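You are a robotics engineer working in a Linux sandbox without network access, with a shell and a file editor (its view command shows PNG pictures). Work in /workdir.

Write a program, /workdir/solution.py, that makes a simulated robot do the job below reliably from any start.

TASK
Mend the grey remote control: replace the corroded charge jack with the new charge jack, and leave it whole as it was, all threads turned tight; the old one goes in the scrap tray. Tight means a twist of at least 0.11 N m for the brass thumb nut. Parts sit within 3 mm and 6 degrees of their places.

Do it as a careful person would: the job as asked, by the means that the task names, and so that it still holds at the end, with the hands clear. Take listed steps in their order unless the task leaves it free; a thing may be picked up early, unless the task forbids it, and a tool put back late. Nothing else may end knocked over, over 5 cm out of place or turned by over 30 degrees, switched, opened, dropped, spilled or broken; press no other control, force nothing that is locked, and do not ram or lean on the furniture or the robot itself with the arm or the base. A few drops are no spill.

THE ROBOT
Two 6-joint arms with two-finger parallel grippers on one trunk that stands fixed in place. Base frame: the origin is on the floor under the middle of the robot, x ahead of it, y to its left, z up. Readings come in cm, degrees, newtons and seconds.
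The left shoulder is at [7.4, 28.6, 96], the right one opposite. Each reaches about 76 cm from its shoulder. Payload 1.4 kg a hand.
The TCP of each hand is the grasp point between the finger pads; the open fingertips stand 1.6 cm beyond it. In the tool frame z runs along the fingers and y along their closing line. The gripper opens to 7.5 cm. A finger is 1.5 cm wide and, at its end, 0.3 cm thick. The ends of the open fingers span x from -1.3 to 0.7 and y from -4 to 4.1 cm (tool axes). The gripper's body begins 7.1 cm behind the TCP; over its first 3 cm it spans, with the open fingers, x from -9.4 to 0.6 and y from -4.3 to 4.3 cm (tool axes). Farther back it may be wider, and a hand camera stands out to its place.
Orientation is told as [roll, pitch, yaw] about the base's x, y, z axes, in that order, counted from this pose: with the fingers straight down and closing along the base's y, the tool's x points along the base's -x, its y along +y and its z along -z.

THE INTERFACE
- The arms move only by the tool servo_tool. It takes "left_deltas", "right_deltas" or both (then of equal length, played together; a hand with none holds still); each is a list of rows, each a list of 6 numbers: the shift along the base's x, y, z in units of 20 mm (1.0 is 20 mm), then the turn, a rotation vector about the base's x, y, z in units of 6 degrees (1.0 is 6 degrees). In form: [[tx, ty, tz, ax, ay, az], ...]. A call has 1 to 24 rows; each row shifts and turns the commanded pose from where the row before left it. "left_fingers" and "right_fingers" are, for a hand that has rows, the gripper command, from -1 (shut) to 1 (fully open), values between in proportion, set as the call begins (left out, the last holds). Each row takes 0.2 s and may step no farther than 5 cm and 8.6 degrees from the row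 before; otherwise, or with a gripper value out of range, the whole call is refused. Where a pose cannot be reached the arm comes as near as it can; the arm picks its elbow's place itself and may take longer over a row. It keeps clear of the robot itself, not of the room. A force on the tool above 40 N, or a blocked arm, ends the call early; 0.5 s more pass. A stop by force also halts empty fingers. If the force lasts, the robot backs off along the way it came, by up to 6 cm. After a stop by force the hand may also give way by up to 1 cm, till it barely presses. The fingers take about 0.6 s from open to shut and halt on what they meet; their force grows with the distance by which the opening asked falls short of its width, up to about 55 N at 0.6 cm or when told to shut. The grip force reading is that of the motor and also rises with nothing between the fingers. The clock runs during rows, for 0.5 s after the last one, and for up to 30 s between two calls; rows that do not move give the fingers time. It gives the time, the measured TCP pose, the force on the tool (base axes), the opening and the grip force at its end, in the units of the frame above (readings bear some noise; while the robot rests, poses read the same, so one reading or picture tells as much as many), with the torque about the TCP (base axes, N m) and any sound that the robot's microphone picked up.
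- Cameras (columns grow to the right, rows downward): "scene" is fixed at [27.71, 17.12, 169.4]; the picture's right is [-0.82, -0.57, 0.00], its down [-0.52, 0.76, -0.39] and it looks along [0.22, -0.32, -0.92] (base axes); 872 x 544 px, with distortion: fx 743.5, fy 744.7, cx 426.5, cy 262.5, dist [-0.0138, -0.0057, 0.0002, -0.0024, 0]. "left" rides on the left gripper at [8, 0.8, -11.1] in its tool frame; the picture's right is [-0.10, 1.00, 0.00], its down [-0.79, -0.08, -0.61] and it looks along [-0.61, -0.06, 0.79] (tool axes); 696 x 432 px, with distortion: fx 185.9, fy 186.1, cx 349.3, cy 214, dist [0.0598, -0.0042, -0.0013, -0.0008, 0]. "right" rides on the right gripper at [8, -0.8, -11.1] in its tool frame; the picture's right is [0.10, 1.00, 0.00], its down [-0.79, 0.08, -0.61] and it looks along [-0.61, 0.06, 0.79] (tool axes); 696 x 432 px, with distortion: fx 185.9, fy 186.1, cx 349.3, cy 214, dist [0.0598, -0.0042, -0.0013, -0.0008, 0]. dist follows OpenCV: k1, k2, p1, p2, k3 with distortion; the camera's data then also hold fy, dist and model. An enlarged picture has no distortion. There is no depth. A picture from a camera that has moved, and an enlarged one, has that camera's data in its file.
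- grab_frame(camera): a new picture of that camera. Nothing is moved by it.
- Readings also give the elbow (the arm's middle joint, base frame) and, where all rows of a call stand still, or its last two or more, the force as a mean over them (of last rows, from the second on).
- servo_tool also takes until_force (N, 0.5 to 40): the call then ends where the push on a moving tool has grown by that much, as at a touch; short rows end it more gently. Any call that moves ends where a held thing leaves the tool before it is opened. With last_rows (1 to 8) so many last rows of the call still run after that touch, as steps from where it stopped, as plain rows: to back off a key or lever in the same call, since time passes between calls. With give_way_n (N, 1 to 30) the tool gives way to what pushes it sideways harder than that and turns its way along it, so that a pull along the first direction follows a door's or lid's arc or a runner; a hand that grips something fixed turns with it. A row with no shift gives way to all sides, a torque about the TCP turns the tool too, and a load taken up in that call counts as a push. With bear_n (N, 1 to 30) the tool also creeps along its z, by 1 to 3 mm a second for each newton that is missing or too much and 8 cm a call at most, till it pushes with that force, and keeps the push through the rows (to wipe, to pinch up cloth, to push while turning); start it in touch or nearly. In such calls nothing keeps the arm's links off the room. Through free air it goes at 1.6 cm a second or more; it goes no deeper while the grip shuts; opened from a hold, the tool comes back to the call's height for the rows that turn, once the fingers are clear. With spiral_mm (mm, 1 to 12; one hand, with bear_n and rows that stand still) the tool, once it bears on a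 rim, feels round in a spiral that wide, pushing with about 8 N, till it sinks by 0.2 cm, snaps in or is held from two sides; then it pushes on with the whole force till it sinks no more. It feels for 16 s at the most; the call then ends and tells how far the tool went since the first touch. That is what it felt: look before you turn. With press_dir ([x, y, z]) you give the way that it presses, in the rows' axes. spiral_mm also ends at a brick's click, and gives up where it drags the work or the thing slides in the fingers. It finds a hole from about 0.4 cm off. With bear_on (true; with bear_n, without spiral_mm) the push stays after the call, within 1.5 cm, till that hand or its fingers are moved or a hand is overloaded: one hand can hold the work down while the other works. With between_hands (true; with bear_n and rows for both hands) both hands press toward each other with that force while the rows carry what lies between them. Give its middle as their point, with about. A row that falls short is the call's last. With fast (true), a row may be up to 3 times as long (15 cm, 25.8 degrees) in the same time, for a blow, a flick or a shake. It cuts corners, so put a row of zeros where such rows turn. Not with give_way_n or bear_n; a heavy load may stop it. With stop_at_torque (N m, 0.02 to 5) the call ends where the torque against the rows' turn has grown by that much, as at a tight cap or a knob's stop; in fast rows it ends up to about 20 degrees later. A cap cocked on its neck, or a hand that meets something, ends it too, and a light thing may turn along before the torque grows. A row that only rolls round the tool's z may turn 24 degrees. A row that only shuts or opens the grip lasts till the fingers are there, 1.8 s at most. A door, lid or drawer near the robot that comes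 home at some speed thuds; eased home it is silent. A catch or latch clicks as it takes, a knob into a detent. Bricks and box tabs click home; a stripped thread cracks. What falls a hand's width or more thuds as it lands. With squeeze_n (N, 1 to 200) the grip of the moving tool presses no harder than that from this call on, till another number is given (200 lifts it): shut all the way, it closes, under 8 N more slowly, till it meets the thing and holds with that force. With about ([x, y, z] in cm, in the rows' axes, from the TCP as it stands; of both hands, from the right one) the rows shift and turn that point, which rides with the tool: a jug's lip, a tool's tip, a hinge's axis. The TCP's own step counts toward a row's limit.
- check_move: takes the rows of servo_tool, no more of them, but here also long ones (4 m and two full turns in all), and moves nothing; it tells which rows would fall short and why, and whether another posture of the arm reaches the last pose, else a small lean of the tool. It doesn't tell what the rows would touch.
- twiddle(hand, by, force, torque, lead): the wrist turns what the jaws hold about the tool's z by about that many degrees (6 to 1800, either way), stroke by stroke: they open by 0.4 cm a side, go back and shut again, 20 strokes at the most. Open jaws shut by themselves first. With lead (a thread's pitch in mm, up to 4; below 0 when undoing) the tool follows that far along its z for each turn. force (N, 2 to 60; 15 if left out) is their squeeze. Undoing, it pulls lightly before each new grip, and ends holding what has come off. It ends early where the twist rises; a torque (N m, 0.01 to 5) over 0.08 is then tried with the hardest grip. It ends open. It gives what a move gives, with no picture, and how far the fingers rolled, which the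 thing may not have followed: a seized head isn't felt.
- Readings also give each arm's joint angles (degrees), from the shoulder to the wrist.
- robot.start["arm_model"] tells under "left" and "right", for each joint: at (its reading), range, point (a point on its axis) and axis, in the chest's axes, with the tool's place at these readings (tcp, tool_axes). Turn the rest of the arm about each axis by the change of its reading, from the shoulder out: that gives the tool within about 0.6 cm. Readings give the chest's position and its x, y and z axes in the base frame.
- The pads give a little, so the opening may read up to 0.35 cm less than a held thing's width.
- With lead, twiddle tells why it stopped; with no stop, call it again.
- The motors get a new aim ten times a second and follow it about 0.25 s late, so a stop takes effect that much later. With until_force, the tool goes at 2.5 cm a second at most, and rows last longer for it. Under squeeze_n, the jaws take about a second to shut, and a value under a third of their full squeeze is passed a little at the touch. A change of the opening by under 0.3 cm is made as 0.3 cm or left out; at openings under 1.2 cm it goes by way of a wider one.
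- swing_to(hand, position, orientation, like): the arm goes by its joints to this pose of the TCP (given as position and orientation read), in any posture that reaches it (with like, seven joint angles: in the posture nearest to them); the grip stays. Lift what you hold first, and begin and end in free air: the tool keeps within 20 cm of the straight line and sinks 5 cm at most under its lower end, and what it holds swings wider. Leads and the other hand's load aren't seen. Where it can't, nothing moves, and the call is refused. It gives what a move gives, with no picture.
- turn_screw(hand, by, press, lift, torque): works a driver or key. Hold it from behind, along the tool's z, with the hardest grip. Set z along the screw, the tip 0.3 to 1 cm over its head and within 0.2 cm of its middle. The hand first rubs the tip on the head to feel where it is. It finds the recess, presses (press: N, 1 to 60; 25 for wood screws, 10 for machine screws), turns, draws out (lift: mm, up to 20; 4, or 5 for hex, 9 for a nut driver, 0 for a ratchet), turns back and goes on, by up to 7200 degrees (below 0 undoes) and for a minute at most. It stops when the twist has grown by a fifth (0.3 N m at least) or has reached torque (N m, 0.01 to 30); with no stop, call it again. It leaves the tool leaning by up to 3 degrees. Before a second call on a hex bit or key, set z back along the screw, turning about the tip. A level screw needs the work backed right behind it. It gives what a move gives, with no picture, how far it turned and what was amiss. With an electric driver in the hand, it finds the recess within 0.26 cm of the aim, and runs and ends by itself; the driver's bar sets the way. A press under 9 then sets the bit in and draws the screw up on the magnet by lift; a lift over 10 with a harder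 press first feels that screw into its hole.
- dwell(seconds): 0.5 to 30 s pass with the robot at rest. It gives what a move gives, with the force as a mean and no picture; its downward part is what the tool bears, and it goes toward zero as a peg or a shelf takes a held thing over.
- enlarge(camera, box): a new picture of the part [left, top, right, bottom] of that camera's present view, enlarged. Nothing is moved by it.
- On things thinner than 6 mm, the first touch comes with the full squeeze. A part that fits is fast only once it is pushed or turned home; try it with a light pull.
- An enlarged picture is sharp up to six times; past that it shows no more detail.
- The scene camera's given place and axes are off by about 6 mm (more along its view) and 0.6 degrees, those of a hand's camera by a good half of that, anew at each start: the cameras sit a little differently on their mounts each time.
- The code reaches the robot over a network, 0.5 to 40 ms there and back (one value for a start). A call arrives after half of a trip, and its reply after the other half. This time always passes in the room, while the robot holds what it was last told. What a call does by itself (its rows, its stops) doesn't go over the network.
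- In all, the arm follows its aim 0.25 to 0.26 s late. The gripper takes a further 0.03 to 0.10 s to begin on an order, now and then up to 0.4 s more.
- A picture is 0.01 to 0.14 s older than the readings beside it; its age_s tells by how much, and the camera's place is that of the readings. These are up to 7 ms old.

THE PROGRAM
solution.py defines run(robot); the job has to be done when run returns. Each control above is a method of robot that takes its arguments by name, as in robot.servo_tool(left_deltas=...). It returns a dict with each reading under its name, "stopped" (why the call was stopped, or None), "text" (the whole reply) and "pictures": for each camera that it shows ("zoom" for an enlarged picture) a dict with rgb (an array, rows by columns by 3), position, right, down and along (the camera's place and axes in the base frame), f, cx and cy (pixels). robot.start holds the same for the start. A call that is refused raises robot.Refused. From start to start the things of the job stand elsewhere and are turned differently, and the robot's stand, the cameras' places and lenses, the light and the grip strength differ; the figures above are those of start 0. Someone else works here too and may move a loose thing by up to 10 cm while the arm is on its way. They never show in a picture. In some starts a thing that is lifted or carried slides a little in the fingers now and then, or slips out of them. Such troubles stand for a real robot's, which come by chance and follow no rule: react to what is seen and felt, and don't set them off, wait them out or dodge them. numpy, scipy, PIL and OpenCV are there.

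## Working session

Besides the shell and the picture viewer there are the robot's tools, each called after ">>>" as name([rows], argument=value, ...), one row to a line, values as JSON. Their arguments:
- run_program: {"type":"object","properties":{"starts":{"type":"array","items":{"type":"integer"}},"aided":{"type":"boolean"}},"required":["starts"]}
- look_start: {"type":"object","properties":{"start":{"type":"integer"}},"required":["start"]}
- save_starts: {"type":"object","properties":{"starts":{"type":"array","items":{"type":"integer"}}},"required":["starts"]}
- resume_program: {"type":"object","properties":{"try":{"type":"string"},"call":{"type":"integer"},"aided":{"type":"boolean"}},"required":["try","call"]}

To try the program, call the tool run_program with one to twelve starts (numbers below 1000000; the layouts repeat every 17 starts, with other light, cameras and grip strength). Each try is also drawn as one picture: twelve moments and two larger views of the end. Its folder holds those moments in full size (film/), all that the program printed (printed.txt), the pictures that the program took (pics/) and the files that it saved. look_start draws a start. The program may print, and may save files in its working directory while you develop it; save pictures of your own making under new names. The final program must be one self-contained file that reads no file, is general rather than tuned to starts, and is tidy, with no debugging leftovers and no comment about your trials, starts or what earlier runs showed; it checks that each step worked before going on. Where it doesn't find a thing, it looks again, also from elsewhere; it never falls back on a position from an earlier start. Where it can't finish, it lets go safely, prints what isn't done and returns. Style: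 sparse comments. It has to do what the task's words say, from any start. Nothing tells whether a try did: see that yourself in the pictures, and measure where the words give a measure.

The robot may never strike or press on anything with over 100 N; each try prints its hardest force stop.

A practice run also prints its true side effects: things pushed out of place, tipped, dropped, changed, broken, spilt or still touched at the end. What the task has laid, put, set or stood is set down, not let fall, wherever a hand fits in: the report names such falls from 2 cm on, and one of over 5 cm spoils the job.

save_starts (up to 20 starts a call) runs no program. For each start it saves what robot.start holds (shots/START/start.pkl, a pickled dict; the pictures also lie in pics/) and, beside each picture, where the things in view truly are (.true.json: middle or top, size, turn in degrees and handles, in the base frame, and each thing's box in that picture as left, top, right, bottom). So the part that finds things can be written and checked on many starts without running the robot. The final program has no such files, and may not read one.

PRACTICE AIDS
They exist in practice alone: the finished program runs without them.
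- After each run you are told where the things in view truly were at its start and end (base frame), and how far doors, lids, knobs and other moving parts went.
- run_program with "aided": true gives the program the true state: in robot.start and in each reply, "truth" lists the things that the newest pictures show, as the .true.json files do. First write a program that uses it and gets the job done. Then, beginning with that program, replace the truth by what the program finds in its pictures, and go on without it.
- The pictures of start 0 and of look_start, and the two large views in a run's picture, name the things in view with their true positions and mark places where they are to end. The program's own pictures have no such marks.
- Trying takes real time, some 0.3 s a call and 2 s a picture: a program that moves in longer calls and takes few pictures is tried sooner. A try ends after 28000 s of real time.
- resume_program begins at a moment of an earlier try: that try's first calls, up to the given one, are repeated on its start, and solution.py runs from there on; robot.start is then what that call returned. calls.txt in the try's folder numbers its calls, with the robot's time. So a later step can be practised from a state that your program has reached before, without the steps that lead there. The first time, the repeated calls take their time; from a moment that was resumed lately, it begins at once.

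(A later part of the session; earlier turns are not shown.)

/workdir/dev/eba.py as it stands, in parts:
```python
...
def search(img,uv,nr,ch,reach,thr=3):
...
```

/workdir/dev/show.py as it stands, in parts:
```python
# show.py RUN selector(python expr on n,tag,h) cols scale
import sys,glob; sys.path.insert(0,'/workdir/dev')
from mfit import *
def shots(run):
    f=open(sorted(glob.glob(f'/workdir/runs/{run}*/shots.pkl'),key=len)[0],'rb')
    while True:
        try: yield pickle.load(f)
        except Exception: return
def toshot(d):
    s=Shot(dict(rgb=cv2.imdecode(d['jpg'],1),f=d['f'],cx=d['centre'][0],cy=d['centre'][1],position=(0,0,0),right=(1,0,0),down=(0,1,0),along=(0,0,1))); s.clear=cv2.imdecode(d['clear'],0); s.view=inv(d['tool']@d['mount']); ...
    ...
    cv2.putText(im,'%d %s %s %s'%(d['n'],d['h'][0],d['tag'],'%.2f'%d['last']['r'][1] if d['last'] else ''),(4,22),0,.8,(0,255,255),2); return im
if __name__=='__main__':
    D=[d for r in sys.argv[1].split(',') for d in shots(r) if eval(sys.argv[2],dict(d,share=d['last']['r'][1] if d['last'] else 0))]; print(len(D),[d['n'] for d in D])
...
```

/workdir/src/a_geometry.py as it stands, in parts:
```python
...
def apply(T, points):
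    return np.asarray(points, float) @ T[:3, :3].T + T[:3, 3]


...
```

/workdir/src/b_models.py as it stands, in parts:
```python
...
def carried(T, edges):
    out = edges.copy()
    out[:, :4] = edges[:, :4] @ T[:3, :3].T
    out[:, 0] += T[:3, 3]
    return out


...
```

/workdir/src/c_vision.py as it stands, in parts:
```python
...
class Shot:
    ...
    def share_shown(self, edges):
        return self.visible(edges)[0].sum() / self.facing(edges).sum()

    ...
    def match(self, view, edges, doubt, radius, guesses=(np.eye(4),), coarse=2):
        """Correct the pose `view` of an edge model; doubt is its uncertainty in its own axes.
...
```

>>> run_program(starts=[35,37,39,40,43,46,48,49], aided=true)

```text
start 35: the program ran to its end; ended at 1401 s after 841 calls; force stops 0; side effects: none; picture: runs/064_start35/film.png
truly, at the start (base frame, cm): yellow battery pack middle [31.9, 2.9, 81.5], turned -90.0 degrees; red pack clamp middle [31.9, -3.3, 82.4], turned -90.0 degrees; new charge jack middle [33.0, 15.9, 75.9], turned 126.0 degrees; brass thumb nut middle [31.9, -5.4, 83.2], turned -90.0 degrees; scrap tray top [23.2, 15.8, 75.6], turned -174.0 degrees; grey remote control middle [37.9, -1.2, 79.4], turned -90.0 degrees; scrap tray middle [23.2, 15.8, 76.1], turned -174.0 degrees; repair board middle [37.5, -3.2, 76.2], turned -90.0 degrees; red tape gun middle [57.4, 35.9, 76.9], turned 2.0 degrees
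truly, at the end (base frame, cm): yellow battery pack middle [31.8, 2.8, 81.5], turned -90.0 degrees; red pack clamp middle [31.8, -3.5, 82.4], turned -90.0 degrees; new charge jack middle [31.8, 6.7, 79.2], turned -90.0 degrees; brass thumb nut middle [31.8, -5.6, 83.2], turned 21.0 degrees; corroded charge jack middle [23.1, 14.7, 76.3], turned -89.0 degrees; scrap tray top [23.2, 15.8, 75.6], turned -174.0 degrees; grey remote control middle [37.8, -1.4, 79.4], turned -90.0 degrees; repair board middle [37.4, -3.2, 76.2], turned -90.0 degrees; scrap tray middle [23.2, 15.8, 76.1], turned -174.0 degrees; brown carton right bottom flap middle [45.3, 54.5, 74.4], turned to -0.0 degrees (shut 90.0, open 0.0); brown carton back bottom flap middle [44.9, 57.5, 75.1], turned to 0.0 degrees (shut 90.0, open 0.0); repair leaflet middle [69.0, -1.9, 87.3], turned -78.0 degrees; red tape gun middle [57.4, 35.9, 76.9], turned 2.0 degrees; brown carton right wall middle [53.0, 54.5, 74.4], turned to 2.0 degrees (shut 90.0, open 0.0); brown carton back wall middle [53.0, 57.5, 75.1], turned to 178.0 degrees (shut 90.0, open 0.0); brown carton right top flap middle [60.7, 54.5, 74.4], turned to -0.0 degrees (shut 90.0, open 0.0)
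truly, parts that move: brown carton right bottom flap turns from 90 (shut) to 0 (open) degrees: -0 at the start, -0 to -0 on the way, -0 at the end; brown carton back bottom flap turns from 90 (shut) to 0 (open) degrees: 0 at the start, 0 to 0 on the way, 0 at the end; brown carton right wall turns from 90 (shut) to 0 (open) degrees: 2 at the start, 2 to 2 on the way, 2 at the end; brown carton back wall turns from 90 (shut) to 0 (open) degrees: 178 at the start, 178 to 178 on the way, 178 at the end; brown carton right top flap turns from 90 (shut) to 0 (open) degrees: -0 at the start, -0 to -0 on the way, -0 at the end; brown carton front bottom flap turns from 90 (shut) to 0 (open) degrees: 0 at the start, 0 to 0 on the way, 0 at the end
0@0 1@37 2@143 3@169 4@213 drop@257 5@296 [340 the left arm stopped: stopped in row 17 (left hand): the held thing le] T(0.00 12.27 3.30 y-0 t0) drop@388 6@403 T(0.00 8.37 4.90 y-0 t0) drop@461 7@479 [503 the right arm stopped: right hand out of reach, approached as far as t] [531 the right arm stopped: right hand out of reach, approached as far as t] T(0.00 -0.03 6.33 y-0 t0) drop@620 8@635 T(0.00 -0.03 7.30 y111 t180)

start 37: the program ran to its end; ended at 1599 s after 969 calls; force stops 0; side effects: none; picture: runs/064_start37/film.png
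truly, at the start (base frame, cm): yellow battery pack middle [46.9, 2.9, 81.5], turned -90.0 degrees; red pack clamp middle [46.9, -3.3, 82.4], turned -90.0 degrees; new charge jack middle [46.5, 12.6, 75.9], turned 34.0 degrees; brass thumb nut middle [46.9, -5.4, 83.2], turned -90.0 degrees; scrap tray top [52.0, 20.2, 75.6], turned -13.0 degrees; scrap tray middle [52.0, 20.2, 76.1], turned -13.0 degrees; grey remote control middle [52.9, -1.2, 79.4], turned -90.0 degrees; repair board middle [52.5, -3.2, 76.2], turned -90.0 degrees
truly, at the end (base frame, cm): yellow battery pack middle [46.9, 3.0, 81.5], turned -90.0 degrees; red pack clamp middle [46.8, -3.3, 82.4], turned -91.0 degrees; new charge jack middle [46.9, 6.9, 79.2], turned -90.0 degrees; brass thumb nut middle [46.8, -5.4, 83.2], turned -13.0 degrees; corroded charge jack middle [51.7, 19.2, 76.3], turned -90.0 degrees; scrap tray top [52.0, 20.2, 75.6], turned -14.0 degrees; grey remote control middle [52.9, -1.2, 79.4], turned -91.0 degrees; repair board middle [52.4, -3.2, 76.2], turned -90.0 degrees; scrap tray middle [52.0, 20.2, 76.1], turned -14.0 degrees; repair leaflet middle [82.0, 1.0, 87.3], turned -88.0 degrees; brown carton right bottom flap middle [60.3, 54.5, 74.4], turned to -0.0 degrees (shut 90.0, open 0.0); brown carton back bottom flap middle [59.9, 57.5, 75.1], turned to 0.0 degrees (shut 90.0, open 0.0)
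truly, parts that move: brown carton right bottom flap turns from 90 (shut) to 0 (open) degrees: -0 at the start, -0 to -0 on the way, -0 at the end; brown carton back bottom flap turns from 90 (shut) to 0 (open) degrees: 0 at the start, 0 to 0 on the way, 0 at the end; brown carton right wall turns from 90 (shut) to 0 (open) degrees: 2 at the start, 2 to 2 on the way, 2 at the end; brown carton back wall turns from 90 (shut) to 0 (open) degrees: 178 at the start, 178 to 178 on the way, 178 at the end; brown carton right top flap turns from 90 (shut) to 0 (open) degrees: -0 at the start, -0 to -0 on the way, -0 at the end; brown carton back top flap turns from 90 (shut) to 0 (open) degrees: 0 at the start, 0 to 0 on the way, 0 at the end
0@0 1@22 2@130 3@156 4@199 drop@238 5@254 [264 the new jack has moved] [440 the new jack does not go into its seat] T(0.00 12.27 3.30 y-0 t0) drop@495 6@512 [530 no hand has room there] T(0.00 8.37 4.90 y-0 t0) drop@633 7@651 T(0.00 -0.03 6.33 y-0 t0) drop@802 8@819 T(-0.03 -0.14 7.30 y78 t0)

start 39: the program ran to its end; ended at 1335 s after 822 calls; force stops 0; side effects: none; picture: runs/064_start39/film.png
truly, at the start (base frame, cm): yellow battery pack middle [46.9, -7.1, 81.5], turned -90.0 degrees; red pack clamp middle [46.9, -13.3, 82.4], turned -90.0 degrees; new charge jack middle [41.2, -3.4, 75.9], turned -146.0 degrees; brass thumb nut middle [46.9, -15.4, 83.2], turned -90.0 degrees; scrap tray top [54.9, 10.0, 75.6], turned -103.0 degrees; grey remote control middle [52.9, -11.2, 79.4], turned -90.0 degrees; repair board middle [52.5, -13.2, 76.2], turned -90.0 degrees; scrap tray middle [54.9, 10.0, 76.1], turned -103.0 degrees
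truly, at the end (base frame, cm): yellow battery pack middle [46.8, -6.9, 81.5], turned -90.0 degrees; red pack clamp middle [46.8, -13.2, 82.4], turned -90.0 degrees; new charge jack middle [46.9, -3.0, 79.2], turned -90.0 degrees; brass thumb nut middle [46.8, -15.3, 83.2], turned 42.0 degrees; scrap tray top [54.9, 10.0, 75.6], turned -103.0 degrees; grey remote control middle [52.8, -11.1, 79.4], turned -90.0 degrees; repair board middle [52.5, -13.2, 76.2], turned -90.0 degrees; scrap tray middle [54.9, 10.0, 76.1], turned -103.0 degrees; repair leaflet middle [84.3, -11.3, 87.3], turned -79.0 degrees; brown carton right bottom flap middle [60.3, 44.5, 74.4], turned to -0.0 degrees (shut 90.0, open 0.0); brown carton back bottom flap middle [59.9, 47.5, 75.1], turned to 0.0 degrees (shut 90.0, open 0.0)
truly, parts that move: brown carton right bottom flap turns from 90 (shut) to 0 (open) degrees: -0 at the start, -0 to -0 on the way, -0 at the end; brown carton back bottom flap turns from 90 (shut) to 0 (open) degrees: 0 at the start, 0 to 0 on the way, 0 at the end; brown carton right wall turns from 90 (shut) to 0 (open) degrees: 2 at the start, 2 to 2 on the way, 2 at the end; brown carton back wall turns from 90 (shut) to 0 (open) degrees: 178 at the start, 178 to 178 on the way, 178 at the end; brown carton right top flap turns from 90 (shut) to 0 (open) degrees: -0 at the start, -0 to -0 on the way, -0 at the end
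0@0 1@24 2@141 3@174 4@218 drop@255 5@294 [341 the left arm stopped: stopped in row 7 (left hand): the held thing lef] T(0.00 12.27 3.30 y-0 t0) drop@409 6@425 [479 the left arm stopped: stopped in row 6 (left hand): the held thing lef] T(0.00 8.37 4.90 y-0 t0) drop@550 7@568 T(0.00 -0.03 6.33 y-0 t0) drop@633 8@652 T(0.00 -0.03 7.30 y132 t180)

start 40: the program ran to its end; ended at 1183 s after 729 calls; force stops 1, the hardest at 40 N; side effects: none; picture: runs/064_start40/film.png
truly, at the start (base frame, cm): yellow battery pack middle [31.9, -2.0, 81.5], turned -90.0 degrees; red pack clamp middle [31.9, -8.3, 82.4], turned -90.0 degrees; new charge jack middle [38.9, 6.0, 75.9], turned -32.0 degrees; brass thumb nut middle [31.9, -10.4, 83.2], turned -90.0 degrees; scrap tray top [38.4, 15.1, 75.6], turned -80.0 degrees; grey remote control middle [37.9, -6.2, 79.4], turned -90.0 degrees; scrap tray middle [38.4, 15.1, 76.1], turned -80.0 degrees; repair board middle [37.5, -8.2, 76.2], turned -90.0 degrees; red tape gun middle [57.3, 30.9, 76.9], turned 2.0 degrees; repair leaflet middle [70.0, -9.1, 87.3], turned -92.0 degrees
truly, at the end (base frame, cm): yellow battery pack middle [31.8, -2.1, 81.5], turned -90.0 degrees; red pack clamp middle [31.8, -8.4, 82.4], turned -91.0 degrees; new charge jack middle [31.8, 1.8, 79.2], turned -90.0 degrees; brass thumb nut middle [31.7, -10.5, 83.2], turned -75.0 degrees; corroded charge jack middle [38.5, 14.4, 76.3], turned -89.0 degrees; scrap tray top [38.3, 15.1, 75.6], turned -81.0 degrees; grey remote control middle [37.8, -6.3, 79.4], turned -90.0 degrees; repair board middle [37.4, -8.2, 76.2], turned -90.0 degrees; scrap tray middle [38.3, 15.1, 76.1], turned -81.0 degrees; brown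 carton right bottom flap middle [45.2, 49.5, 74.4], turned to -0.0 degrees (shut 90.0, open 0.0); brown carton back bottom flap middle [44.8, 52.5, 75.1], turned to 0.0 degrees (shut 90.0, open 0.0); brown carton right wall middle [53.0, 49.5, 74.4], turned to 2.0 degrees (shut 90.0, open 0.0); brown carton back wall middle [53.0, 52.5, 75.1], turned to 178.0 degrees (shut 90.0, open 0.0); repair leaflet middle [70.0, -9.1, 87.3], turned -92.0 degrees; red tape gun middle [57.3, 30.9, 76.9], turned 2.0 degrees; brown carton front bottom flap middle [44.8, 66.5, 74.2], turned to 0.0 degrees (shut 90.0, open 0.0)
truly, parts that move: brown carton right bottom flap turns from 90 (shut) to 0 (open) degrees: -0 at the start, -0 to -0 on the way, -0 at the end; brown carton back bottom flap turns from 90 (shut) to 0 (open) degrees: 0 at the start, 0 to 0 on the way, 0 at the end; brown carton right wall turns from 90 (shut) to 0 (open) degrees: 2 at the start, 2 to 2 on the way, 2 at the end; brown carton back wall turns from 90 (shut) to 0 (open) degrees: 178 at the start, 178 to 178 on the way, 178 at the end; brown carton front bottom flap turns from 90 (shut) to 0 (open) degrees: 0 at the start, 0 to 0 on the way, 0 at the end; brown carton right top flap turns from 90 (shut) to 0 (open) degrees: -0 at the start, -0 to -0 on the way, -0 at the end; brown carton back top flap turns from 90 (shut) to 0 (open) degrees: 0 at the start, 0 to 0 on the way, 0 at the end
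0@0 1@22 2@129 3@151 4@195 drop@247 5@282 T(-0.10 12.27 3.30 y1 t0) drop@329 6@344 T(-0.10 8.37 4.90 y-0 t0) drop@383 7@401 [428 the right arm stopped: right hand out of reach, approached as far as t] [463 the right arm stopped: right hand out of reach, approached as far as t] T(0.00 -0.03 6.33 y-0 t0) drop@564 8@579 T(-0.10 -0.03 7.30 y15 t180)

start 43: the program ran to its end; ended at 1423 s after 909 calls; force stops 1, the hardest at 40 N; side effects: none; picture: runs/064_start43/film.png
truly, at the start (base frame, cm): yellow battery pack middle [41.9, 8.0, 81.5], turned -90.0 degrees; red pack clamp middle [41.9, 1.7, 82.4], turned -90.0 degrees; new charge jack middle [36.9, 10.7, 75.9], turned -84.0 degrees; brass thumb nut middle [41.9, -0.4, 83.2], turned -90.0 degrees; corroded charge jack middle [41.9, 11.9, 79.2], turned -90.0 degrees; scrap tray top [44.9, 26.5, 75.6], turned 45.0 degrees; scrap tray middle [44.9, 26.5, 76.1], turned 45.0 degrees; grey remote control middle [47.9, 3.8, 79.4], turned -90.0 degrees; repair board middle [47.5, 1.8, 76.2], turned -90.0 degrees
truly, at the end (base frame, cm): yellow battery pack middle [41.9, 7.9, 81.5], turned -90.0 degrees; red pack clamp middle [41.9, 1.6, 82.4], turned -91.0 degrees; new charge jack middle [41.9, 11.9, 79.2], turned -90.0 degrees; brass thumb nut middle [41.8, -0.4, 83.2], turned -4.0 degrees; corroded charge jack middle [44.7, 25.9, 76.3], turned -90.0 degrees; scrap tray top [44.9, 26.6, 75.6], turned 45.0 degrees; grey remote control middle [47.9, 3.7, 79.4], turned -91.0 degrees; repair board middle [47.5, 1.9, 76.2], turned -90.0 degrees; scrap tray middle [44.9, 26.6, 76.1], turned 45.0 degrees; repair leaflet middle [76.9, -0.5, 87.3], turned -87.0 degrees; brown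 carton right bottom flap middle [55.2, 59.5, 74.4], turned to -0.0 degrees (shut 90.0, open 0.0); brown carton back bottom flap middle [54.8, 62.5, 75.1], turned to 0.0 degrees (shut 90.0, open 0.0); red tape gun middle [67.3, 40.9, 76.9], turned 2.0 degrees; brown carton right wall middle [63.0, 59.5, 74.4], turned to 2.0 degrees (shut 90.0, open 0.0)
truly, parts that move: brown carton right bottom flap turns from 90 (shut) to 0 (open) degrees: -0 at the start, -0 to -0 on the way, -0 at the end; brown carton back bottom flap turns from 90 (shut) to 0 (open) degrees: 0 at the start, 0 to 0 on the way, 0 at the end; brown carton right wall turns from 90 (shut) to 0 (open) degrees: 2 at the start, 2 to 2 on the way, 2 at the end; brown carton back wall turns from 90 (shut) to 0 (open) degrees: 178 at the start, 178 to 178 on the way, 178 at the end; brown carton right top flap turns from 90 (shut) to 0 (open) degrees: -0 at the start, -0 to -0 on the way, -0 at the end
0@0 1@22 2@139 3@164 4@205 drop@245 [256 the fingers missed the new jack] 5@303 T(0.00 12.27 3.30 y-0 t0) drop@416 [431 the left arm stopped: stopped in row 15 (left hand): the held thing le] 6@456 [553 no hand has room there] [576 no hand has room there] [603 the left arm stopped: stopped in row 10 (left hand): the held thing le] T(0.00 8.37 5.00 y-0 t2) drop@649 7@666 T(0.00 -0.03 6.33 y-0 t0) drop@738 8@754 T(-0.03 -0.04 7.30 y87 t180)

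start 46: the program ran to its end; ended at 1786 s after 1166 calls; force stops 0; side effects: none; picture: runs/064_start46/film.png
truly, at the start (base frame, cm): yellow battery pack middle [41.9, -2.0, 81.5], turned -90.0 degrees; red pack clamp middle [41.9, -8.3, 82.4], turned -90.0 degrees; new charge jack middle [48.7, 6.3, 75.9], turned 10.0 degrees; brass thumb nut middle [41.9, -10.4, 83.2], turned -90.0 degrees; scrap tray top [37.0, 13.0, 75.6], turned -29.0 degrees; scrap tray middle [37.0, 13.0, 76.1], turned -29.0 degrees; grey remote control middle [47.9, -6.2, 79.4], turned -90.0 degrees; repair board middle [47.5, -8.2, 76.2], turned -90.0 degrees
truly, at the end (base frame, cm): yellow battery pack middle [41.9, -2.1, 81.5], turned -90.0 degrees; red pack clamp middle [41.8, -8.4, 82.4], turned -90.0 degrees; new charge jack middle [40.7, 17.8, 75.9], turned 150.0 degrees; brass thumb nut middle [41.8, -10.4, 83.2], turned -36.0 degrees; corroded charge jack middle [36.0, 12.6, 76.3], turned -92.0 degrees; scrap tray top [36.4, 13.2, 75.6], turned -28.0 degrees; grey remote control middle [47.9, -6.3, 79.4], turned -90.0 degrees; repair board middle [47.5, -8.2, 76.2], turned -90.0 degrees; scrap tray middle [36.4, 13.2, 76.1], turned -28.0 degrees; brown carton right bottom flap middle [55.2, 49.5, 74.4], turned to -0.0 degrees (shut 90.0, open 0.0); brown carton back bottom flap middle [54.8, 52.5, 75.1], turned to 0.0 degrees (shut 90.0, open 0.0); repair leaflet middle [79.4, -3.7, 87.3], turned -84.0 degrees; brown carton right wall middle [63.0, 49.5, 74.4], turned to 2.0 degrees (shut 90.0, open 0.0); brown carton back wall middle [63.0, 52.5, 75.1], turned to 178.0 degrees (shut 90.0, open 0.0)
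truly, parts that move: brown carton right bottom flap turns from 90 (shut) to 0 (open) degrees: -0 at the start, -0 to -0 on the way, -0 at the end; brown carton back bottom flap turns from 90 (shut) to 0 (open) degrees: 0 at the start, 0 to 0 on the way, 0 at the end; brown carton right wall turns from 90 (shut) to 0 (open) degrees: 2 at the start, 2 to 2 on the way, 2 at the end; brown carton back wall turns from 90 (shut) to 0 (open) degrees: 178 at the start, 178 to 178 on the way, 178 at the end; brown carton front bottom flap turns from 90 (shut) to 0 (open) degrees: 0 at the start, 0 to 0 on the way, 0 at the end; brown carton right top flap turns from 90 (shut) to 0 (open) degrees: -0 at the start, -0 to -0 on the way, -0 at the end; brown carton back top flap turns from 90 (shut) to 0 (open) degrees: 0 at the start, 0 to 0 on the way, 0 at the end
0@0 1@22 2@134 3@157 4@199 drop@246 5@283 [317 the new jack has moved] [386 the left arm stopped: stopped in row 7 (left hand): the held thing lef] [404 the new jack has moved] [415 the new jack has moved] [550 the new jack has moved] [771 the new jack was not found] GAVE UP T(-1.20 28.07 0.00 y-120 t180) drop@771 6@789 [843 the left arm stopped: stopped in row 5 (left hand): the held thing lef] T(-0.10 8.37 4.90 y-0 t0) drop@889 7@909 T(-0.10 -0.03 6.33 y-0 t0) drop@948 8@963 T(-0.10 0.07 7.30 y54 t0)

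start 48: the program ran to its end; ended at 1782 s after 1086 calls; force stops 1, the hardest at 40 N; side effects: none; picture: runs/064_start48/film.png
truly, at the start (base frame, cm): yellow battery pack middle [41.9, 8.0, 81.5], turned -90.0 degrees; red pack clamp middle [41.9, 1.7, 82.4], turned -90.0 degrees; new charge jack middle [37.1, 21.2, 75.9], turned 23.0 degrees; brass thumb nut middle [41.9, -0.4, 83.2], turned -90.0 degrees; scrap tray top [52.0, 23.3, 75.6], turned -90.0 degrees; scrap tray middle [52.0, 23.3, 76.1], turned -90.0 degrees; grey remote control middle [47.9, 3.8, 79.4], turned -90.0 degrees; repair board middle [47.5, 1.8, 76.2], turned -90.0 degrees; orange t-shirt middle [65.8, -42.6, 77.7], its own corners (two of the hem, then the upper outer ends) [[67.8, -48.1, 74.3], [64.1, -42.7, 74.1], [67.5, -33.3, 74.1], [70.7, -40.5, 74.1]], the middle of its top edge [67.5, -38.7, 79.3], 17% lying open
truly, at the end (base frame, cm): yellow battery pack middle [41.8, 7.9, 81.5], turned -90.0 degrees; red pack clamp middle [41.8, 1.7, 82.4], turned -90.0 degrees; new charge jack middle [41.8, 11.8, 79.2], turned -90.0 degrees; brass thumb nut middle [41.8, -0.5, 83.2], turned -21.0 degrees; corroded charge jack middle [52.0, 22.5, 76.3], turned -89.0 degrees; scrap tray top [52.0, 23.4, 75.6], turned -90.0 degrees; grey remote control middle [47.8, 3.7, 79.4], turned -90.0 degrees; repair board middle [47.5, 1.9, 76.2], turned -90.0 degrees; scrap tray middle [52.0, 23.4, 76.1], turned -90.0 degrees; repair leaflet middle [78.1, 1.9, 87.3], turned -94.0 degrees; brown carton right bottom flap middle [55.2, 59.5, 74.4], turned to -0.0 degrees (shut 90.0, open 0.0); brown carton back bottom flap middle [54.8, 62.5, 75.1], turned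 to 0.0 degrees (shut 90.0, open 0.0)
truly, parts that move: brown carton right bottom flap turns from 90 (shut) to 0 (open) degrees: -0 at the start, -0 to -0 on the way, -0 at the end; brown carton back bottom flap turns from 90 (shut) to 0 (open) degrees: 0 at the start, 0 to 0 on the way, 0 at the end; brown carton right wall turns from 90 (shut) to 0 (open) degrees: 2 at the start, 2 to 2 on the way, 2 at the end; brown carton back wall turns from 90 (shut) to 0 (open) degrees: 178 at the start, 178 to 178 on the way, 178 at the end; brown carton right top flap turns from 90 (shut) to 0 (open) degrees: -0 at the start, -0 to -0 on the way, -0 at the end
0@0 1@22 2@151 3@176 4@222 drop@275 5@291 [297 no hand has room there] [371 the new jack has moved] [383 the new jack has moved] [439 the new jack has moved] T(-0.10 12.17 3.80 y1 t2) drop@540 6@555 [759 the battery pack could not be gripped the right way] T(-0.10 8.37 4.90 y1 t0) drop@802 7@821 T(0.00 -0.03 6.33 y-0 t0) drop@887 8@909 T(0.00 -0.03 7.30 y69 t0)

start 49: the program ran to its end; ended at 1494 s after 915 calls; force stops 0; side effects: none; picture: runs/064_start49/film.png
truly, at the start (base frame, cm): yellow battery pack middle [36.9, -7.0, 81.5], turned -90.0 degrees; red pack clamp middle [36.9, -13.3, 82.4], turned -90.0 degrees; new charge jack middle [31.1, -12.3, 75.9], turned 162.0 degrees; brass thumb nut middle [36.9, -15.4, 83.2], turned -90.0 degrees; scrap tray top [47.0, 8.3, 75.6], turned -90.0 degrees; grey remote control middle [42.9, -11.2, 79.4], turned -90.0 degrees; repair board middle [42.5, -13.2, 76.2], turned -90.0 degrees; scrap tray middle [47.0, 8.3, 76.1], turned -90.0 degrees
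truly, at the end (base frame, cm): yellow battery pack middle [36.8, -7.0, 81.5], turned -90.0 degrees; red pack clamp middle [36.8, -13.3, 82.4], turned -90.0 degrees; new charge jack middle [36.9, -3.0, 79.2], turned -90.0 degrees; brass thumb nut middle [36.8, -15.3, 83.2], turned -164.0 degrees; corroded charge jack middle [47.0, 7.9, 76.3], turned -90.0 degrees; scrap tray top [47.0, 8.3, 75.6], turned -90.0 degrees; grey remote control middle [42.8, -11.1, 79.4], turned -90.0 degrees; repair board middle [42.5, -13.2, 76.2], turned -90.0 degrees; scrap tray middle [47.0, 8.3, 76.1], turned -90.0 degrees; brown carton right bottom flap middle [50.2, 44.5, 74.4], turned to -0.0 degrees (shut 90.0, open 0.0); brown carton back bottom flap middle [49.8, 47.5, 75.1], turned to 0.0 degrees (shut 90.0, open 0.0); repair leaflet middle [74.3, -15.1, 87.3], turned -98.0 degrees; brown carton right wall middle [58.0, 44.5, 74.4], turned to 2.0 degrees (shut 90.0, open 0.0); brown carton back wall middle [58.0, 47.5, 75.1], turned to 178.0 degrees (shut 90.0, open 0.0); brown carton front bottom flap middle [49.8, 61.5, 74.2], turned to 0.0 degrees (shut 90.0, open 0.0); brown carton left bottom flap middle [50.2, 64.5, 74.8], turned to 0.0 degrees (shut 90.0, open 0.0)
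truly, parts that move: brown carton right bottom flap turns from 90 (shut) to 0 (open) degrees: -0 at the start, -0 to -0 on the way, -0 at the end; brown carton back bottom flap turns from 90 (shut) to 0 (open) degrees: 0 at the start, 0 to 0 on the way, 0 at the end; brown carton right wall turns from 90 (shut) to 0 (open) degrees: 2 at the start, 2 to 2 on the way, 2 at the end; brown carton back wall turns from 90 (shut) to 0 (open) degrees: 178 at the start, 178 to 178 on the way, 178 at the end; brown carton front bottom flap turns from 90 (shut) to 0 (open) degrees: 0 at the start, 0 to 0 on the way, 0 at the end; brown carton left bottom flap turns from 90 (shut) to 0 (open) degrees: 0 at the start, 0 to 0 on the way, 0 at the end; brown carton right top flap turns from 90 (shut) to 0 (open) degrees: -0 at the start, -0 to -0 on the way, -0 at the end
0@0 1@22 2@140 3@165 4@211 drop@249 5@294 T(0.00 12.27 3.30 y1 t0) drop@396 6@411 T(0.00 8.27 4.90 y-0 t0) drop@458 7@477 [505 the right arm stopped: right hand out of reach, approached as far as t] [535 the right arm stopped: right hand out of reach, approached as far as t] [564 the right arm stopped: right hand out of reach, approached as far as t] [629 the pack clamp has moved] T(0.00 -0.13 6.33 y-0 t0) drop@685 8@705 T(0.00 -0.03 7.30 y-74 t180)
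```

```bash
cd /workdir && cat > dev/story.py <<'E'
import sys,re,glob
f=glob.glob(f'/workdir/runs/{sys.argv[1]}/log.txt')[0]; a,b=int(sys.argv[2]),int(sys.argv[3])
L=[];n=0
for l in open(f):
    m=re.match(r'(\d+) ',l); n=int(m[1]) if m else n
    if a<=n<=b: L.append((n,l.rstrip()))
r1=lambda s:re.sub(r'-?\d+\.\d\d',lambda m:'%.1f'%float(m[0]),s)
i=0
while i<len(L):
    n,l=L[i]; i+=1
    if ' sight ' in l:
        g=[l]
        while i<len(L) and L[i][0]==n and ' sight ' in L[i][1]: g.append(L[i][1]); i+=1
        P=[re.search(r'\[(.*?)\] (\S+) (\S+) +(T\(.*?\))? ?(\(-?\d+, -?\d+\)) (\S+)',x) for x in g]
        m=max(P,key=lambda m:float(m[6])); p=m[1].split()
        if len(g)>1 and float(m[2])<0.5: continue
        print(n,l.split()[1],'R' if len(g)>1 else 's',r1(' '.join(p[:3])),'y%.0f'%float(p[5]),m[2],m[3],m[5],r1(m[4] or ''),[int(float(x[6])) for x in P] if len(g)>1 else '')
    elif re.search('choose|TROU|STOP|load|under',l): print(r1(l)[:140])
E
python dev/story.py 064_start46 283 640
```

```text
289 l R 1.7 20.1 0.0 y60 0.54 1.00 (90, 0) T(2.3 20.3 -0.4 y-108 t90) [-20, -6, -22, -2, -4]
296 l R 2.4 20.2 -0.0 y-108 0.57 1.00 (0, 90) T(2.3 20.3 -0.1 y-108 t90) [-12, 6, 2, -8, -8]
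302 l R 2.4 20.2 -0.0 y-107 0.54 1.00 (0, -90) T(2.3 20.3 -0.1 y-108 t90) [-18, -10, -2, -4, -4]
309 l R 2.4 20.1 -0.0 y-108 0.96 1.00 (0, 90) T(2.3 20.3 -0.1 y-108 t90) [-22, 22, 20, -6, -4]
309 l choose 3.0 0.8 [2.4 20.4 2.1 0.2 -11.1 -108.5]
313 l s 2.3 20.3 -0.0 y-108 0.82 1.00 (0, 90) T(2.3 20.3 -0.1 y-108 t90) 
315 l s 2.3 20.2 -0.1 y-109 0.68 1.00 (0, 90) T(2.3 20.3 -0.1 y-108 t90) 
317 l s 2.3 20.3 -0.1 y-107 0.43 1.00 (0, 90) T(2.3 20.3 -0.1 y-108 t90) 
TROUBLE the new jack has moved
325 l R 2.4 20.2 -0.0 y-106 0.50 1.00 (0, -90) T(2.3 20.3 -0.1 y-108 t90) [-18, -12, -4, -6, -6]
332 l R 2.4 20.2 -0.0 y-108 0.57 1.00 (0, -90) T(2.3 20.3 -0.1 y-108 t90) [-14, -2, 0, -4, -8]
338 l R 1.8 20.2 0.0 y71 0.57 1.00 (90, 0) T(2.3 20.3 -0.4 y-108 t90) [-8, -8, -20, 0, 0]
345 l R 2.4 20.1 -0.0 y72 0.93 1.00 (0, -90) T(2.3 20.3 -0.1 y-108 t90) [-26, 18, 20, -6, -6]
345 l choose 3.8 0.9 [2.8 20.3 2.2 -15.0 -10.6 -105.4]
349 l s 2.2 20.3 -0.0 y72 0.68 1.00 (0, -90) T(2.3 20.3 -0.1 y-108 t90) 
351 l s 2.2 20.3 -0.0 y72 0.64 1.00 (0, -90) T(2.3 20.3 -0.1 y-108 t90) 
353 l s 2.3 20.4 -0.0 y71 0.50 1.00 (0, -90) T(2.3 20.3 -0.1 y-108 t90) 
358 l load [-0.1 0.0 0.3 -0.0 -0.1 0.0] 0.3 7 [2.1 20.3 1.4 15.1 0.3 69.9] T(2.4 20.2 1.4 y-108 t90)
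358 l choose 2.5 1.4 [0.9 17.7 2.1 0.0 -11.1 80.0]
363 l load [-0.0 0.0 0.1 0.0 -6.0 -0.0] 0.2 5 [1.0 18.2 2.3 0.1 6.2 -100.0] T(0.8 18.3 2.4 y82 t90)
368 l s 0.7 18.0 0.1 y-98 0.79 0.50 (0, -90) T(0.6 18.4 -0.1 y82 t90) 
368 l choose 0.0 0.9 [0.9 18.9 2.0 0.0 -38.0 -98.4]
373 l s 0.8 19.0 0.1 y-97 0.50 1.00 (0, -90) T(0.6 18.4 -0.1 y82 t90) 
375 l s 0.7 19.2 0.1 y-98 0.52 0.86 (0, -90) T(0.6 18.4 -0.1 y82 t90) 
377 l s 0.7 19.4 0.1 y-101 0.65 0.61 (0, -90) T(0.6 18.4 -0.1 y82 t90) 
382 l load [0.0 -0.0 -0.3 -0.0 -5.0 0.0] 0.6 9 [0.8 19.6 1.8 1.1 -5.0 -100.5] T(0.5 18.2 1.4 y78 t90)
382 l choose 2.9 1.6 [-7.7 14.8 1.8 -0.0 36.6 -120.0]
384 l STOP stopped in row 7 (left hand): the held thing left the tool; the commanded pose is now the measured one [-0.1 0.2 -2.2] 0.0 pop
TROUBLE the left arm stopped: stopped in row 7 (left hand): the held thing left the tool; the commanded pose is now the measured one
394 l R 1.1 22.1 0.0 y-29 0.61 1.00 (0, 90) T(0.9 22.1 -0.1 y151 t180) [-20, 2, 2, -14, -18]
401 l R 1.0 22.1 0.0 y-29 0.75 1.00 (0, 90) T(0.9 22.1 -0.1 y151 t180) [-30, 10, 10, -10, -8]
401 l choose 3.4 0.7 [0.5 22.3 2.0 0.1 -24.8 -28.6]
404 l s 1.6 21.9 0.0 y-28 0.46 1.00 (0, 90) T(0.9 22.1 -0.1 y151 t180) 
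TROUBLE the new jack has moved
411 l R 1.1 22.1 0.0 y-28 0.64 1.00 (0, 90) T(0.9 22.1 -0.1 y151 t180) [-12, 4, 4, -18, -8]
411 l choose 3.4 0.7 [0.6 22.4 2.0 0.1 -24.6 -28.3]
415 l s 0.8 22.4 0.0 y-28 0.46 1.00 (0, 90) T(0.9 22.1 -0.1 y151 t180) 
TROUBLE the new jack has moved
422 l R 1.1 22.1 0.0 y-28 0.64 1.00 (0, 90) T(0.9 22.1 -0.1 y151 t180) [-18, 4, 4, -10, -30]
422 r choose 3.8 0.7 [1.1 21.6 2.2 -15.4 -11.1 154.5]
428 r s 0.9 22.6 0.0 y-30 0.64 1.00 (0, 90) T(0.9 22.1 -0.1 y151 t180) 
430 r s 0.7 22.7 0.0 y-28 0.71 1.00 (0, 90) T(0.9 22.1 -0.1 y151 t180) 
438 r s 0.6 22.7 0.1 y-30 0.75 1.00 (0, 90) T(0.9 22.1 -0.1 y151 t180) 
447 r load [-0.2 -0.0 0.2 0.0 -0.2 -0.1] 0.3 7 [0.7 23.0 1.5 15.0 0.5 -28.9] T(0.9 22.2 1.4 y152 t180)
447 r choose 2.9 1.6 [-7.2 15.7 2.3 0.0 -11.4 60.0]
451 r load [0.2 -0.0 -0.2 -0.0 0.1 0.0] 0.4 8 [-7.1 15.9 2.2 0.0 -0.3 -120.1] T(-7.0 15.7 1.9 y60 t166)
458 r s -7.4 15.8 0.0 y-120 0.75 1.00 (0, 90) T(-7.5 15.8 -0.1 y60 t180) 
458 l choose 0.5 2.1 [-7.9 15.0 1.9 -0.1 -38.0 60.2]
465 l s -7.5 15.9 0.0 y-120 0.86 1.00 (0, 90) T(-7.5 15.8 -0.1 y60 t180) 
467 l s -7.7 15.7 -0.0 y-119 0.64 1.00 (0, 90) T(-7.5 15.8 -0.1 y60 t180) 
469 l s -7.7 15.7 -0.1 y-120 0.82 1.00 (0, 90) T(-7.5 15.8 -0.1 y60 t180) 
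473 l load [-0.2 -0.0 0.1 0.1 4.5 -0.1] 1.0 14 [-7.5 15.7 1.4 -1.0 -4.2 -120.5] T(-7.5 15.8 1.4 y60 t180)
473 l choose 2.4 2.6 [13.2 21.2 2.2 0.0 27.8 79.8]
477 l load [-0.0 0.0 0.0 0.1 0.7 -0.1] 1.0 14 [13.0 20.1 3.1 -0.3 -70.6 -99.6] T(12.9 21.1 2.4 y81 t114)
487 l R 13.0 21.3 0.0 y79 0.61 1.00 (0, -90) T(13.0 21.5 -0.1 y81 t90) [-20, 6, 12, -4, -2]
494 l R 13.1 21.4 -0.0 y81 0.71 1.00 (0, 90) T(13.0 21.5 -0.1 y81 t90) [-28, 8, 8, -2, 0]
494 l choose 0.6 1.3 [13.2 22.1 1.9 -0.0 33.0 80.7]
498 l s 13.3 21.2 0.0 y81 0.65 1.00 (0, 90) T(13.0 21.5 -0.1 y81 t90) 
501 l s 13.3 21.1 0.0 y81 0.65 1.00 (0, 90) T(13.0 21.5 -0.1 y81 t90) 
503 l s 13.3 21.2 0.0 y81 0.65 1.00 (0, 90) T(13.0 21.5 -0.1 y81 t90) 
506 l load [0.0 -0.0 -0.0 0.0 4.8 0.0] 1.0 22 [13.4 21.2 1.6 -0.5 4.8 80.7] T(13.1 21.4 1.6 y81 t90)
506 l choose 2.3 1.9 [11.8 23.1 2.0 -0.0 -42.0 -40.0]
511 l load [0.0 -0.0 -0.0 -0.0 -0.1 0.1] 1.0 22 [12.9 22.2 3.0 0.5 -69.6 -40.5] T(12.2 22.8 2.6 y-40 t164)
520 l R 12.1 22.8 0.0 y-39 0.68 1.00 (0, 90) T(12.0 22.9 -0.1 y-39 t180) [-16, 6, 6, 4, 4]
520 l choose 3.0 2.0 [11.8 22.9 2.1 0.1 -11.0 -39.2]
524 l s 12.1 22.7 -0.0 y-40 1.00 1.00 (0, 90) T(12.0 22.9 -0.1 y-39 t180) 
526 l s 12.1 22.8 -0.1 y-40 1.00 1.00 (0, 90) T(12.0 22.9 -0.1 y-39 t180) 
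528 l s 12.2 22.7 -0.1 y-39 1.00 1.00 (0, 90) T(12.0 22.9 -0.1 y-39 t180) 
533 l load [-0.1 0.0 0.1 -0.0 5.1 0.0] 1.0 16 [12.1 22.7 1.2 0.5 5.4 -39.8] T(12.0 23.0 1.4 y-40 t179)
533 l choose 2.8 1.6 [-0.8 28.4 2.0 -0.0 -16.1 -120.0]
537 l load [-0.1 -0.0 0.1 0.0 -0.8 -0.0] 1.0 16 [-0.9 27.9 2.5 0.4 -0.8 -120.1] T(-1.0 27.8 2.9 y-120 t175)
545 l s -1.1 27.9 -0.1 y-120 0.96 1.00 (0, 90) T(-1.2 28.1 -0.1 y-120 t180) 
545 l choose 0.5 1.2 [-1.6 27.1 1.8 0.0 -38.0 59.8]
550 l s -0.5 29.2 -0.0 y-120 0.39 1.00 (0, 90) T(-1.2 28.1 -0.1 y-120 t180) 
TROUBLE the new jack has moved
558 l R -1.1 28.1 0.0 y60 0.57 1.00 (0, 90) T(-1.2 28.1 -0.1 y-120 t180) [-30, 0, 0, -2, -4]
565 l R -1.1 28.0 -0.0 y60 0.61 1.00 (0, 90) T(-1.2 28.1 -0.1 y-120 t180) [-32, 2, 2, -8, -6]
571 l R -1.1 28.0 -0.0 y60 0.61 1.00 (0, 90) T(-1.2 28.1 -0.1 y-120 t180) [-30, 2, 2, -2, -2]
637 l s -0.0 11.3 2.7 y-0 0.26 1.00 (0, 0) T(-1.2 28.1 0.0 y-120 t180) 
637 l choose -1.7 3.8 [-6.8 4.2 9.4 0.0 -25.0 0.0]
```

```bash
cd /workdir && python dev/show.py 064_start46 "n in (296,302,317,373,377,404,415,438,498,550,558,565)" 4 0.5
```

```text
12 [296, 302, 317, 373, 377, 404, 415, 438, 498, 550, 558, 565]
```

View /tmp/k.png

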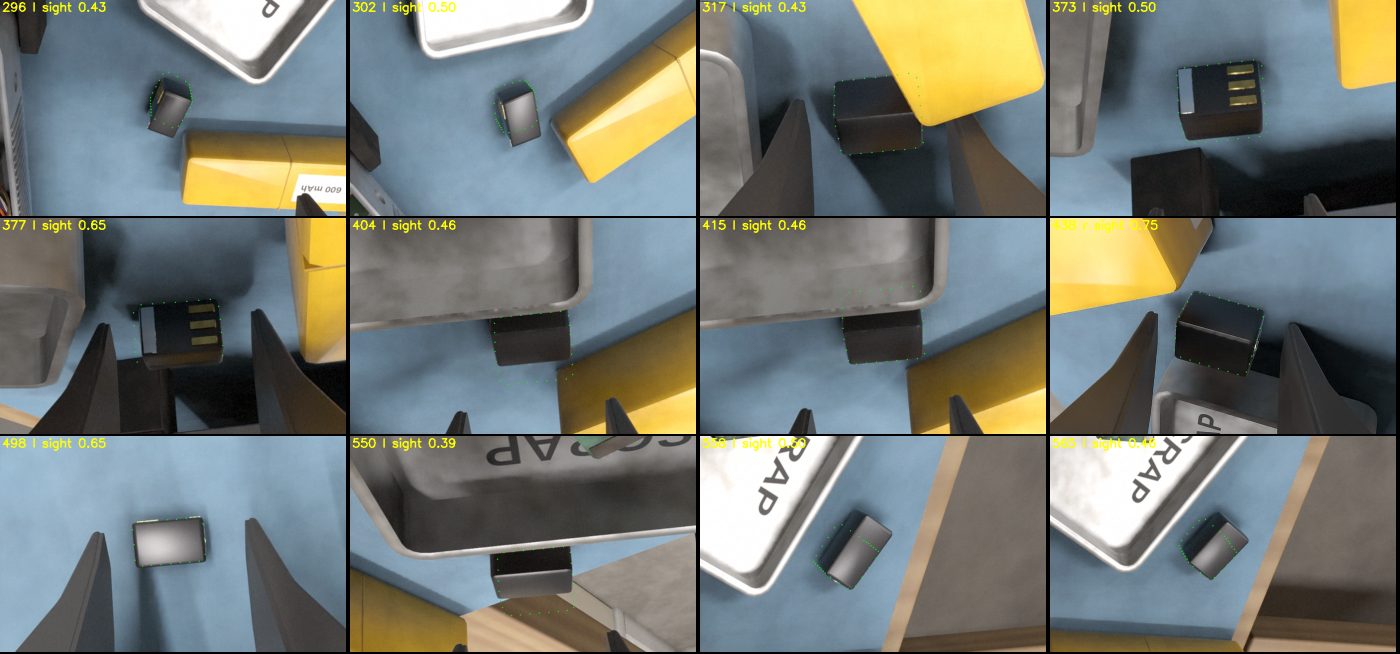

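```bash
cd /workdir && cat > dev/jackcol.py <<'E'
import sys,re; sys.path.insert(0,'/workdir/dev')
from show import *
from multiprocessing import Pool
C=[DARK,(0.2,-0.2,-0.8),(0.4,-0.1,-0.95),(0.7,0,-1.1),(1.1,0,-1.3)]
def one(f):
    run=f.split('/')[3]; L={}; out=[]
    for l in open(f.replace('shots.pkl','log.txt')):
        m=re.match(r'(\d+) \w (sight|load) .*T\((\S+) (\S+) (\S+) y(\S+) t(\d+)\)',l)
        if m: L[int(m[1])]=np.array(m.groups()[2:],float)
    for d in shots(run):
        if d['tag'] not in('sight','load') or not d['last'] or d['last']['edges'] is None or d['n'] not in L: continue
        E=d['last']['edges'].astype(float); k=(abs(E[:,4]-DARK).sum(1)<.01)&E[:,3].any(1); a=d['last']['a']; t=L[d['n']]
        if k.sum()<50 or len(a[2])>20: continue
        s=toshot(d); V=d['last']['view']; mid=(E[k,0].max(0)+E[k,0].min(0))/2
        if norm((apply(inv(s.view)@V,mid)-t[:3])[:2])>2: continue
        r=[]
        for c in C:
            E[k,4]=c; D,share,n=s.match(V,E,*a); r.append((share,norm((apply(inv(s.view)@V@D,mid)-t[:3])[:2])))
        if s.share_shown(carried(V,E))>0.45: out.append((d['tag']+('T' if k.all() else 'U')+('seat' if t[2]>5 else ''),r))
    return out
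if __name__=='__main__':
    R=sum(Pool(6).map(one,sorted(glob.glob('/workdir/runs/0[46][4-9]*/shots.pkl'))),[])
    for g in sorted({r[0] for r in R}):
        A=np.array([r[1] for r in R if r[0]==g]); print(g,len(A),'\n share',A[...,0].mean(0),'p10',np.percentile(A[...,0],10,axis=0),'\n err',np.median(A[...,1],0),'p90',np.percentile(A[...,1],90,axis=0))
E
nproc; python dev/jackcol.py
```

```text
2
loadT 51 
 share [0.831 0.826 0.825 0.807 0.797] p10 [0.421 0.4   0.381 0.368 0.35 ] 
 err [0.231 0.223 0.228 0.209 0.217] p90 [0.539 0.39  0.621 0.415 0.387]
loadU 83 
 share [0.836 0.836 0.836 0.831 0.828] p10 [0.648 0.662 0.661 0.665 0.663] 
 err [0.198 0.201 0.195 0.189 0.2  ] p90 [0.386 0.387 0.387 0.399 0.399]
loadUseat 23 
 share [0.89  0.881 0.858 0.768 0.742] p10 [0.841 0.834 0.806 0.718 0.705] 
 err [0.133 0.134 0.115 0.094 0.117] p90 [0.218 0.207 0.198 0.214 0.288]
sightT 114 
 share [0.8   0.793 0.783 0.771 0.752] p10 [0.5   0.511 0.511 0.507 0.511] 
 err [0.224 0.251 0.242 0.228 0.228] p90 [0.497 0.58  0.542 0.53  0.598]
sightU 185 
 share [0.839 0.844 0.843 0.835 0.825] p10 [0.716 0.724 0.724 0.697 0.685] 
 err [0.182 0.177 0.175 0.175 0.175] p90 [0.395 0.383 0.381 0.401 0.406]
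```

```bash
cd /workdir && python dev/story.py 064_start48 555 760 | grep -v " s \|load" | cut -c1-130; python dev/story.py 064_start37 395 442 | cut -c1-130 | tail -8;  python dev/story.py 064_start49 477 570 | grep -v " s " | cut -c1-130
```

```text
561 l R -5.4 21.0 0.3 y-10 0.91 1.00 (0, 90) T(-5.6 21.3 -0.0 y-9 t90) [28, 52, 52]
561 l choose 0.0 2.6 [-5.4 21.0 3.9 0.0 0.1 -100.0]
574 l choose 1.3 1.5 [-5.4 22.1 2.9 59.9 -0.2 -50.0]
589 l R -4.2 23.5 -0.8 y41 0.70 1.00 (0, -90) T(-4.5 23.5 -0.0 y41 t180) [-23, 30, 48]
589 l choose 0.1 1.4 [-4.2 23.6 2.8 -0.5 -0.2 -49.4]
602 l choose 1.2 6.7 [-4.6 24.7 3.0 -59.9 -1.9 32.1]
618 l R -3.8 23.4 -0.7 y124 0.96 0.95 (0, 90) T(-4.0 23.2 -0.0 y124 t90) [-15, 64, 64]
618 l choose 0.4 1.4 [-3.7 23.3 2.9 1.2 -0.2 33.6]
632 l choose 1.6 2.0 [-3.9 23.0 2.9 60.0 0.1 -68.8]
647 l R -1.7 23.4 -0.7 y-162 0.69 1.00 (0, -90) T(-2.0 23.4 -0.0 y19 t180) [-26, 24, 26]
647 l choose 0.1 1.5 [-1.7 23.4 2.9 0.2 -0.2 -71.8]
660 l choose 1.3 2.0 [-5.5 22.1 3.0 60.3 -2.1 -52.6]
676 l R -3.9 23.0 -0.7 y38 0.64 1.00 (0, -90) T(-4.2 23.1 -0.0 y38 t90) [-30, 16, 32]
676 l choose 0.1 1.4 [-4.1 23.4 2.9 0.0 -11.2 -52.2]
688 l choose 1.2 7.4 [-4.8 24.4 2.9 -60.6 -5.3 39.2]
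704 l R -3.7 23.8 -0.6 y120 0.90 1.00 (0, 90) T(-3.9 23.5 -0.0 y120 t180) [8, 58, 56]
704 l choose 0.4 4.3 [-4.5 23.2 2.8 2.7 -25.1 28.5]
717 l choose 1.3 1.9 [-5.3 21.9 2.9 62.4 -12.3 -52.8]
732 l R -3.2 22.9 -0.2 y-121 0.62 1.00 (0, -90) T(-3.4 22.8 -0.0 y60 t90) [-6, 8, 14]
739 l R -3.2 22.8 -0.1 y59 0.68 1.00 (0, 90) T(-3.4 22.8 -0.0 y60 t90) [-16, 24, 24]
739 l choose 0.2 3.8 [-3.2 22.8 3.5 -0.5 0.2 -30.6]
750 l choose 2.2 1.2 [-5.4 20.0 3.0 59.9 -0.3 -49.9]
TROUBLE the battery pack could not be gripped the right way
TROUBLE the new jack does not go into its seat
483 r R 2.3 -17.0 -0.3 y-3 0.89 1.00 (8, 180) T(2.2 -17.1 -0.1 y-3 t171) [7, -42, -5, 95]
483 r choose 0.6 0.9 [2.3 -16.2 2.0 0.3 -0.2 -93.1]
494 r load [-0.0 -0.0 0.0 0.0 -0.0 -0.1] 1.0 79 [2.2 -17.0 1.2 -0.1 -0.5 -2.6] T(2.4 -17.1 1.4 y-3 t171)
494 r choose 1.0 8.0 [-5.0 -20.6 1.9 60.0 0.1 -50.0]
498 r load [-0.0 0.0 0.1 0.0 -0.4 0.1] 1.0 78 [-3.2 -19.8 3.2 -0.2 -59.9 40.1] T(-3.4 -20.2 3.1 y48 t120)
503 r STOP right hand out of reach, approached as far as the arm can [7.1 4.0 -3.5] 2.4
TROUBLE the right arm stopped: right hand out of reach, approached as far as the arm can
513 r R -2.1 -19.9 -0.4 y39 0.79 1.00 (8, 180) T(-2.2 -20.0 -0.1 y39 t171) [57, -37, -93, 69]
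513 r choose 0.5 4.9 [-2.6 -19.3 1.9 -0.5 -0.4 -50.6]
525 r load [-0.0 -0.0 0.0 -0.0 -0.1 -0.1] 1.0 79 [-2.2 -19.9 1.2 0.2 0.4 39.5] T(-2.1 -20.0 1.4 y39 t171)
525 r choose 1.2 8.5 [-5.1 -22.6 2.0 60.0 0.4 -49.6]
529 r load [-0.0 0.0 0.0 -0.0 -0.2 -0.0] 1.0 79 [-3.0 -22.1 3.2 -0.2 -59.9 40.3] T(-3.3 -22.5 3.0 y48 t120)
533 r STOP right hand out of reach, approached as far as the arm can [3.7 5.5 1.4] 2.4
TROUBLE the right arm stopped: right hand out of reach, approached as far as the arm can
543 r R -2.2 -22.0 -0.4 y40 0.87 1.00 (8, 180) T(-2.2 -22.0 -0.1 y40 t171) [47, -43, -13, 89]
543 r choose 0.5 4.7 [-2.7 -21.4 1.9 -0.0 -0.6 -50.0]
554 r load [0.0 -0.0 0.0 -0.0 -0.1 -0.1] 1.0 78 [-2.2 -21.9 1.1 0.2 0.0 39.8] T(-2.0 -22.0 1.4 y40 t171)
554 r choose 1.2 8.1 [-5.0 -16.7 1.9 60.0 0.3 -49.8]
558 r load [0.0 0.0 0.0 0.0 -0.3 0.0] 1.0 77 [-3.3 -15.7 3.0 1.1 -59.7 38.9] T(-3.5 -16.1 2.9 y48 t120)
562 r STOP right hand out of reach, approached as far as the arm can [5.8 4.6 -2.9] 2.4
TROUBLE the right arm stopped: right hand out of reach, approached as far as the arm can
```

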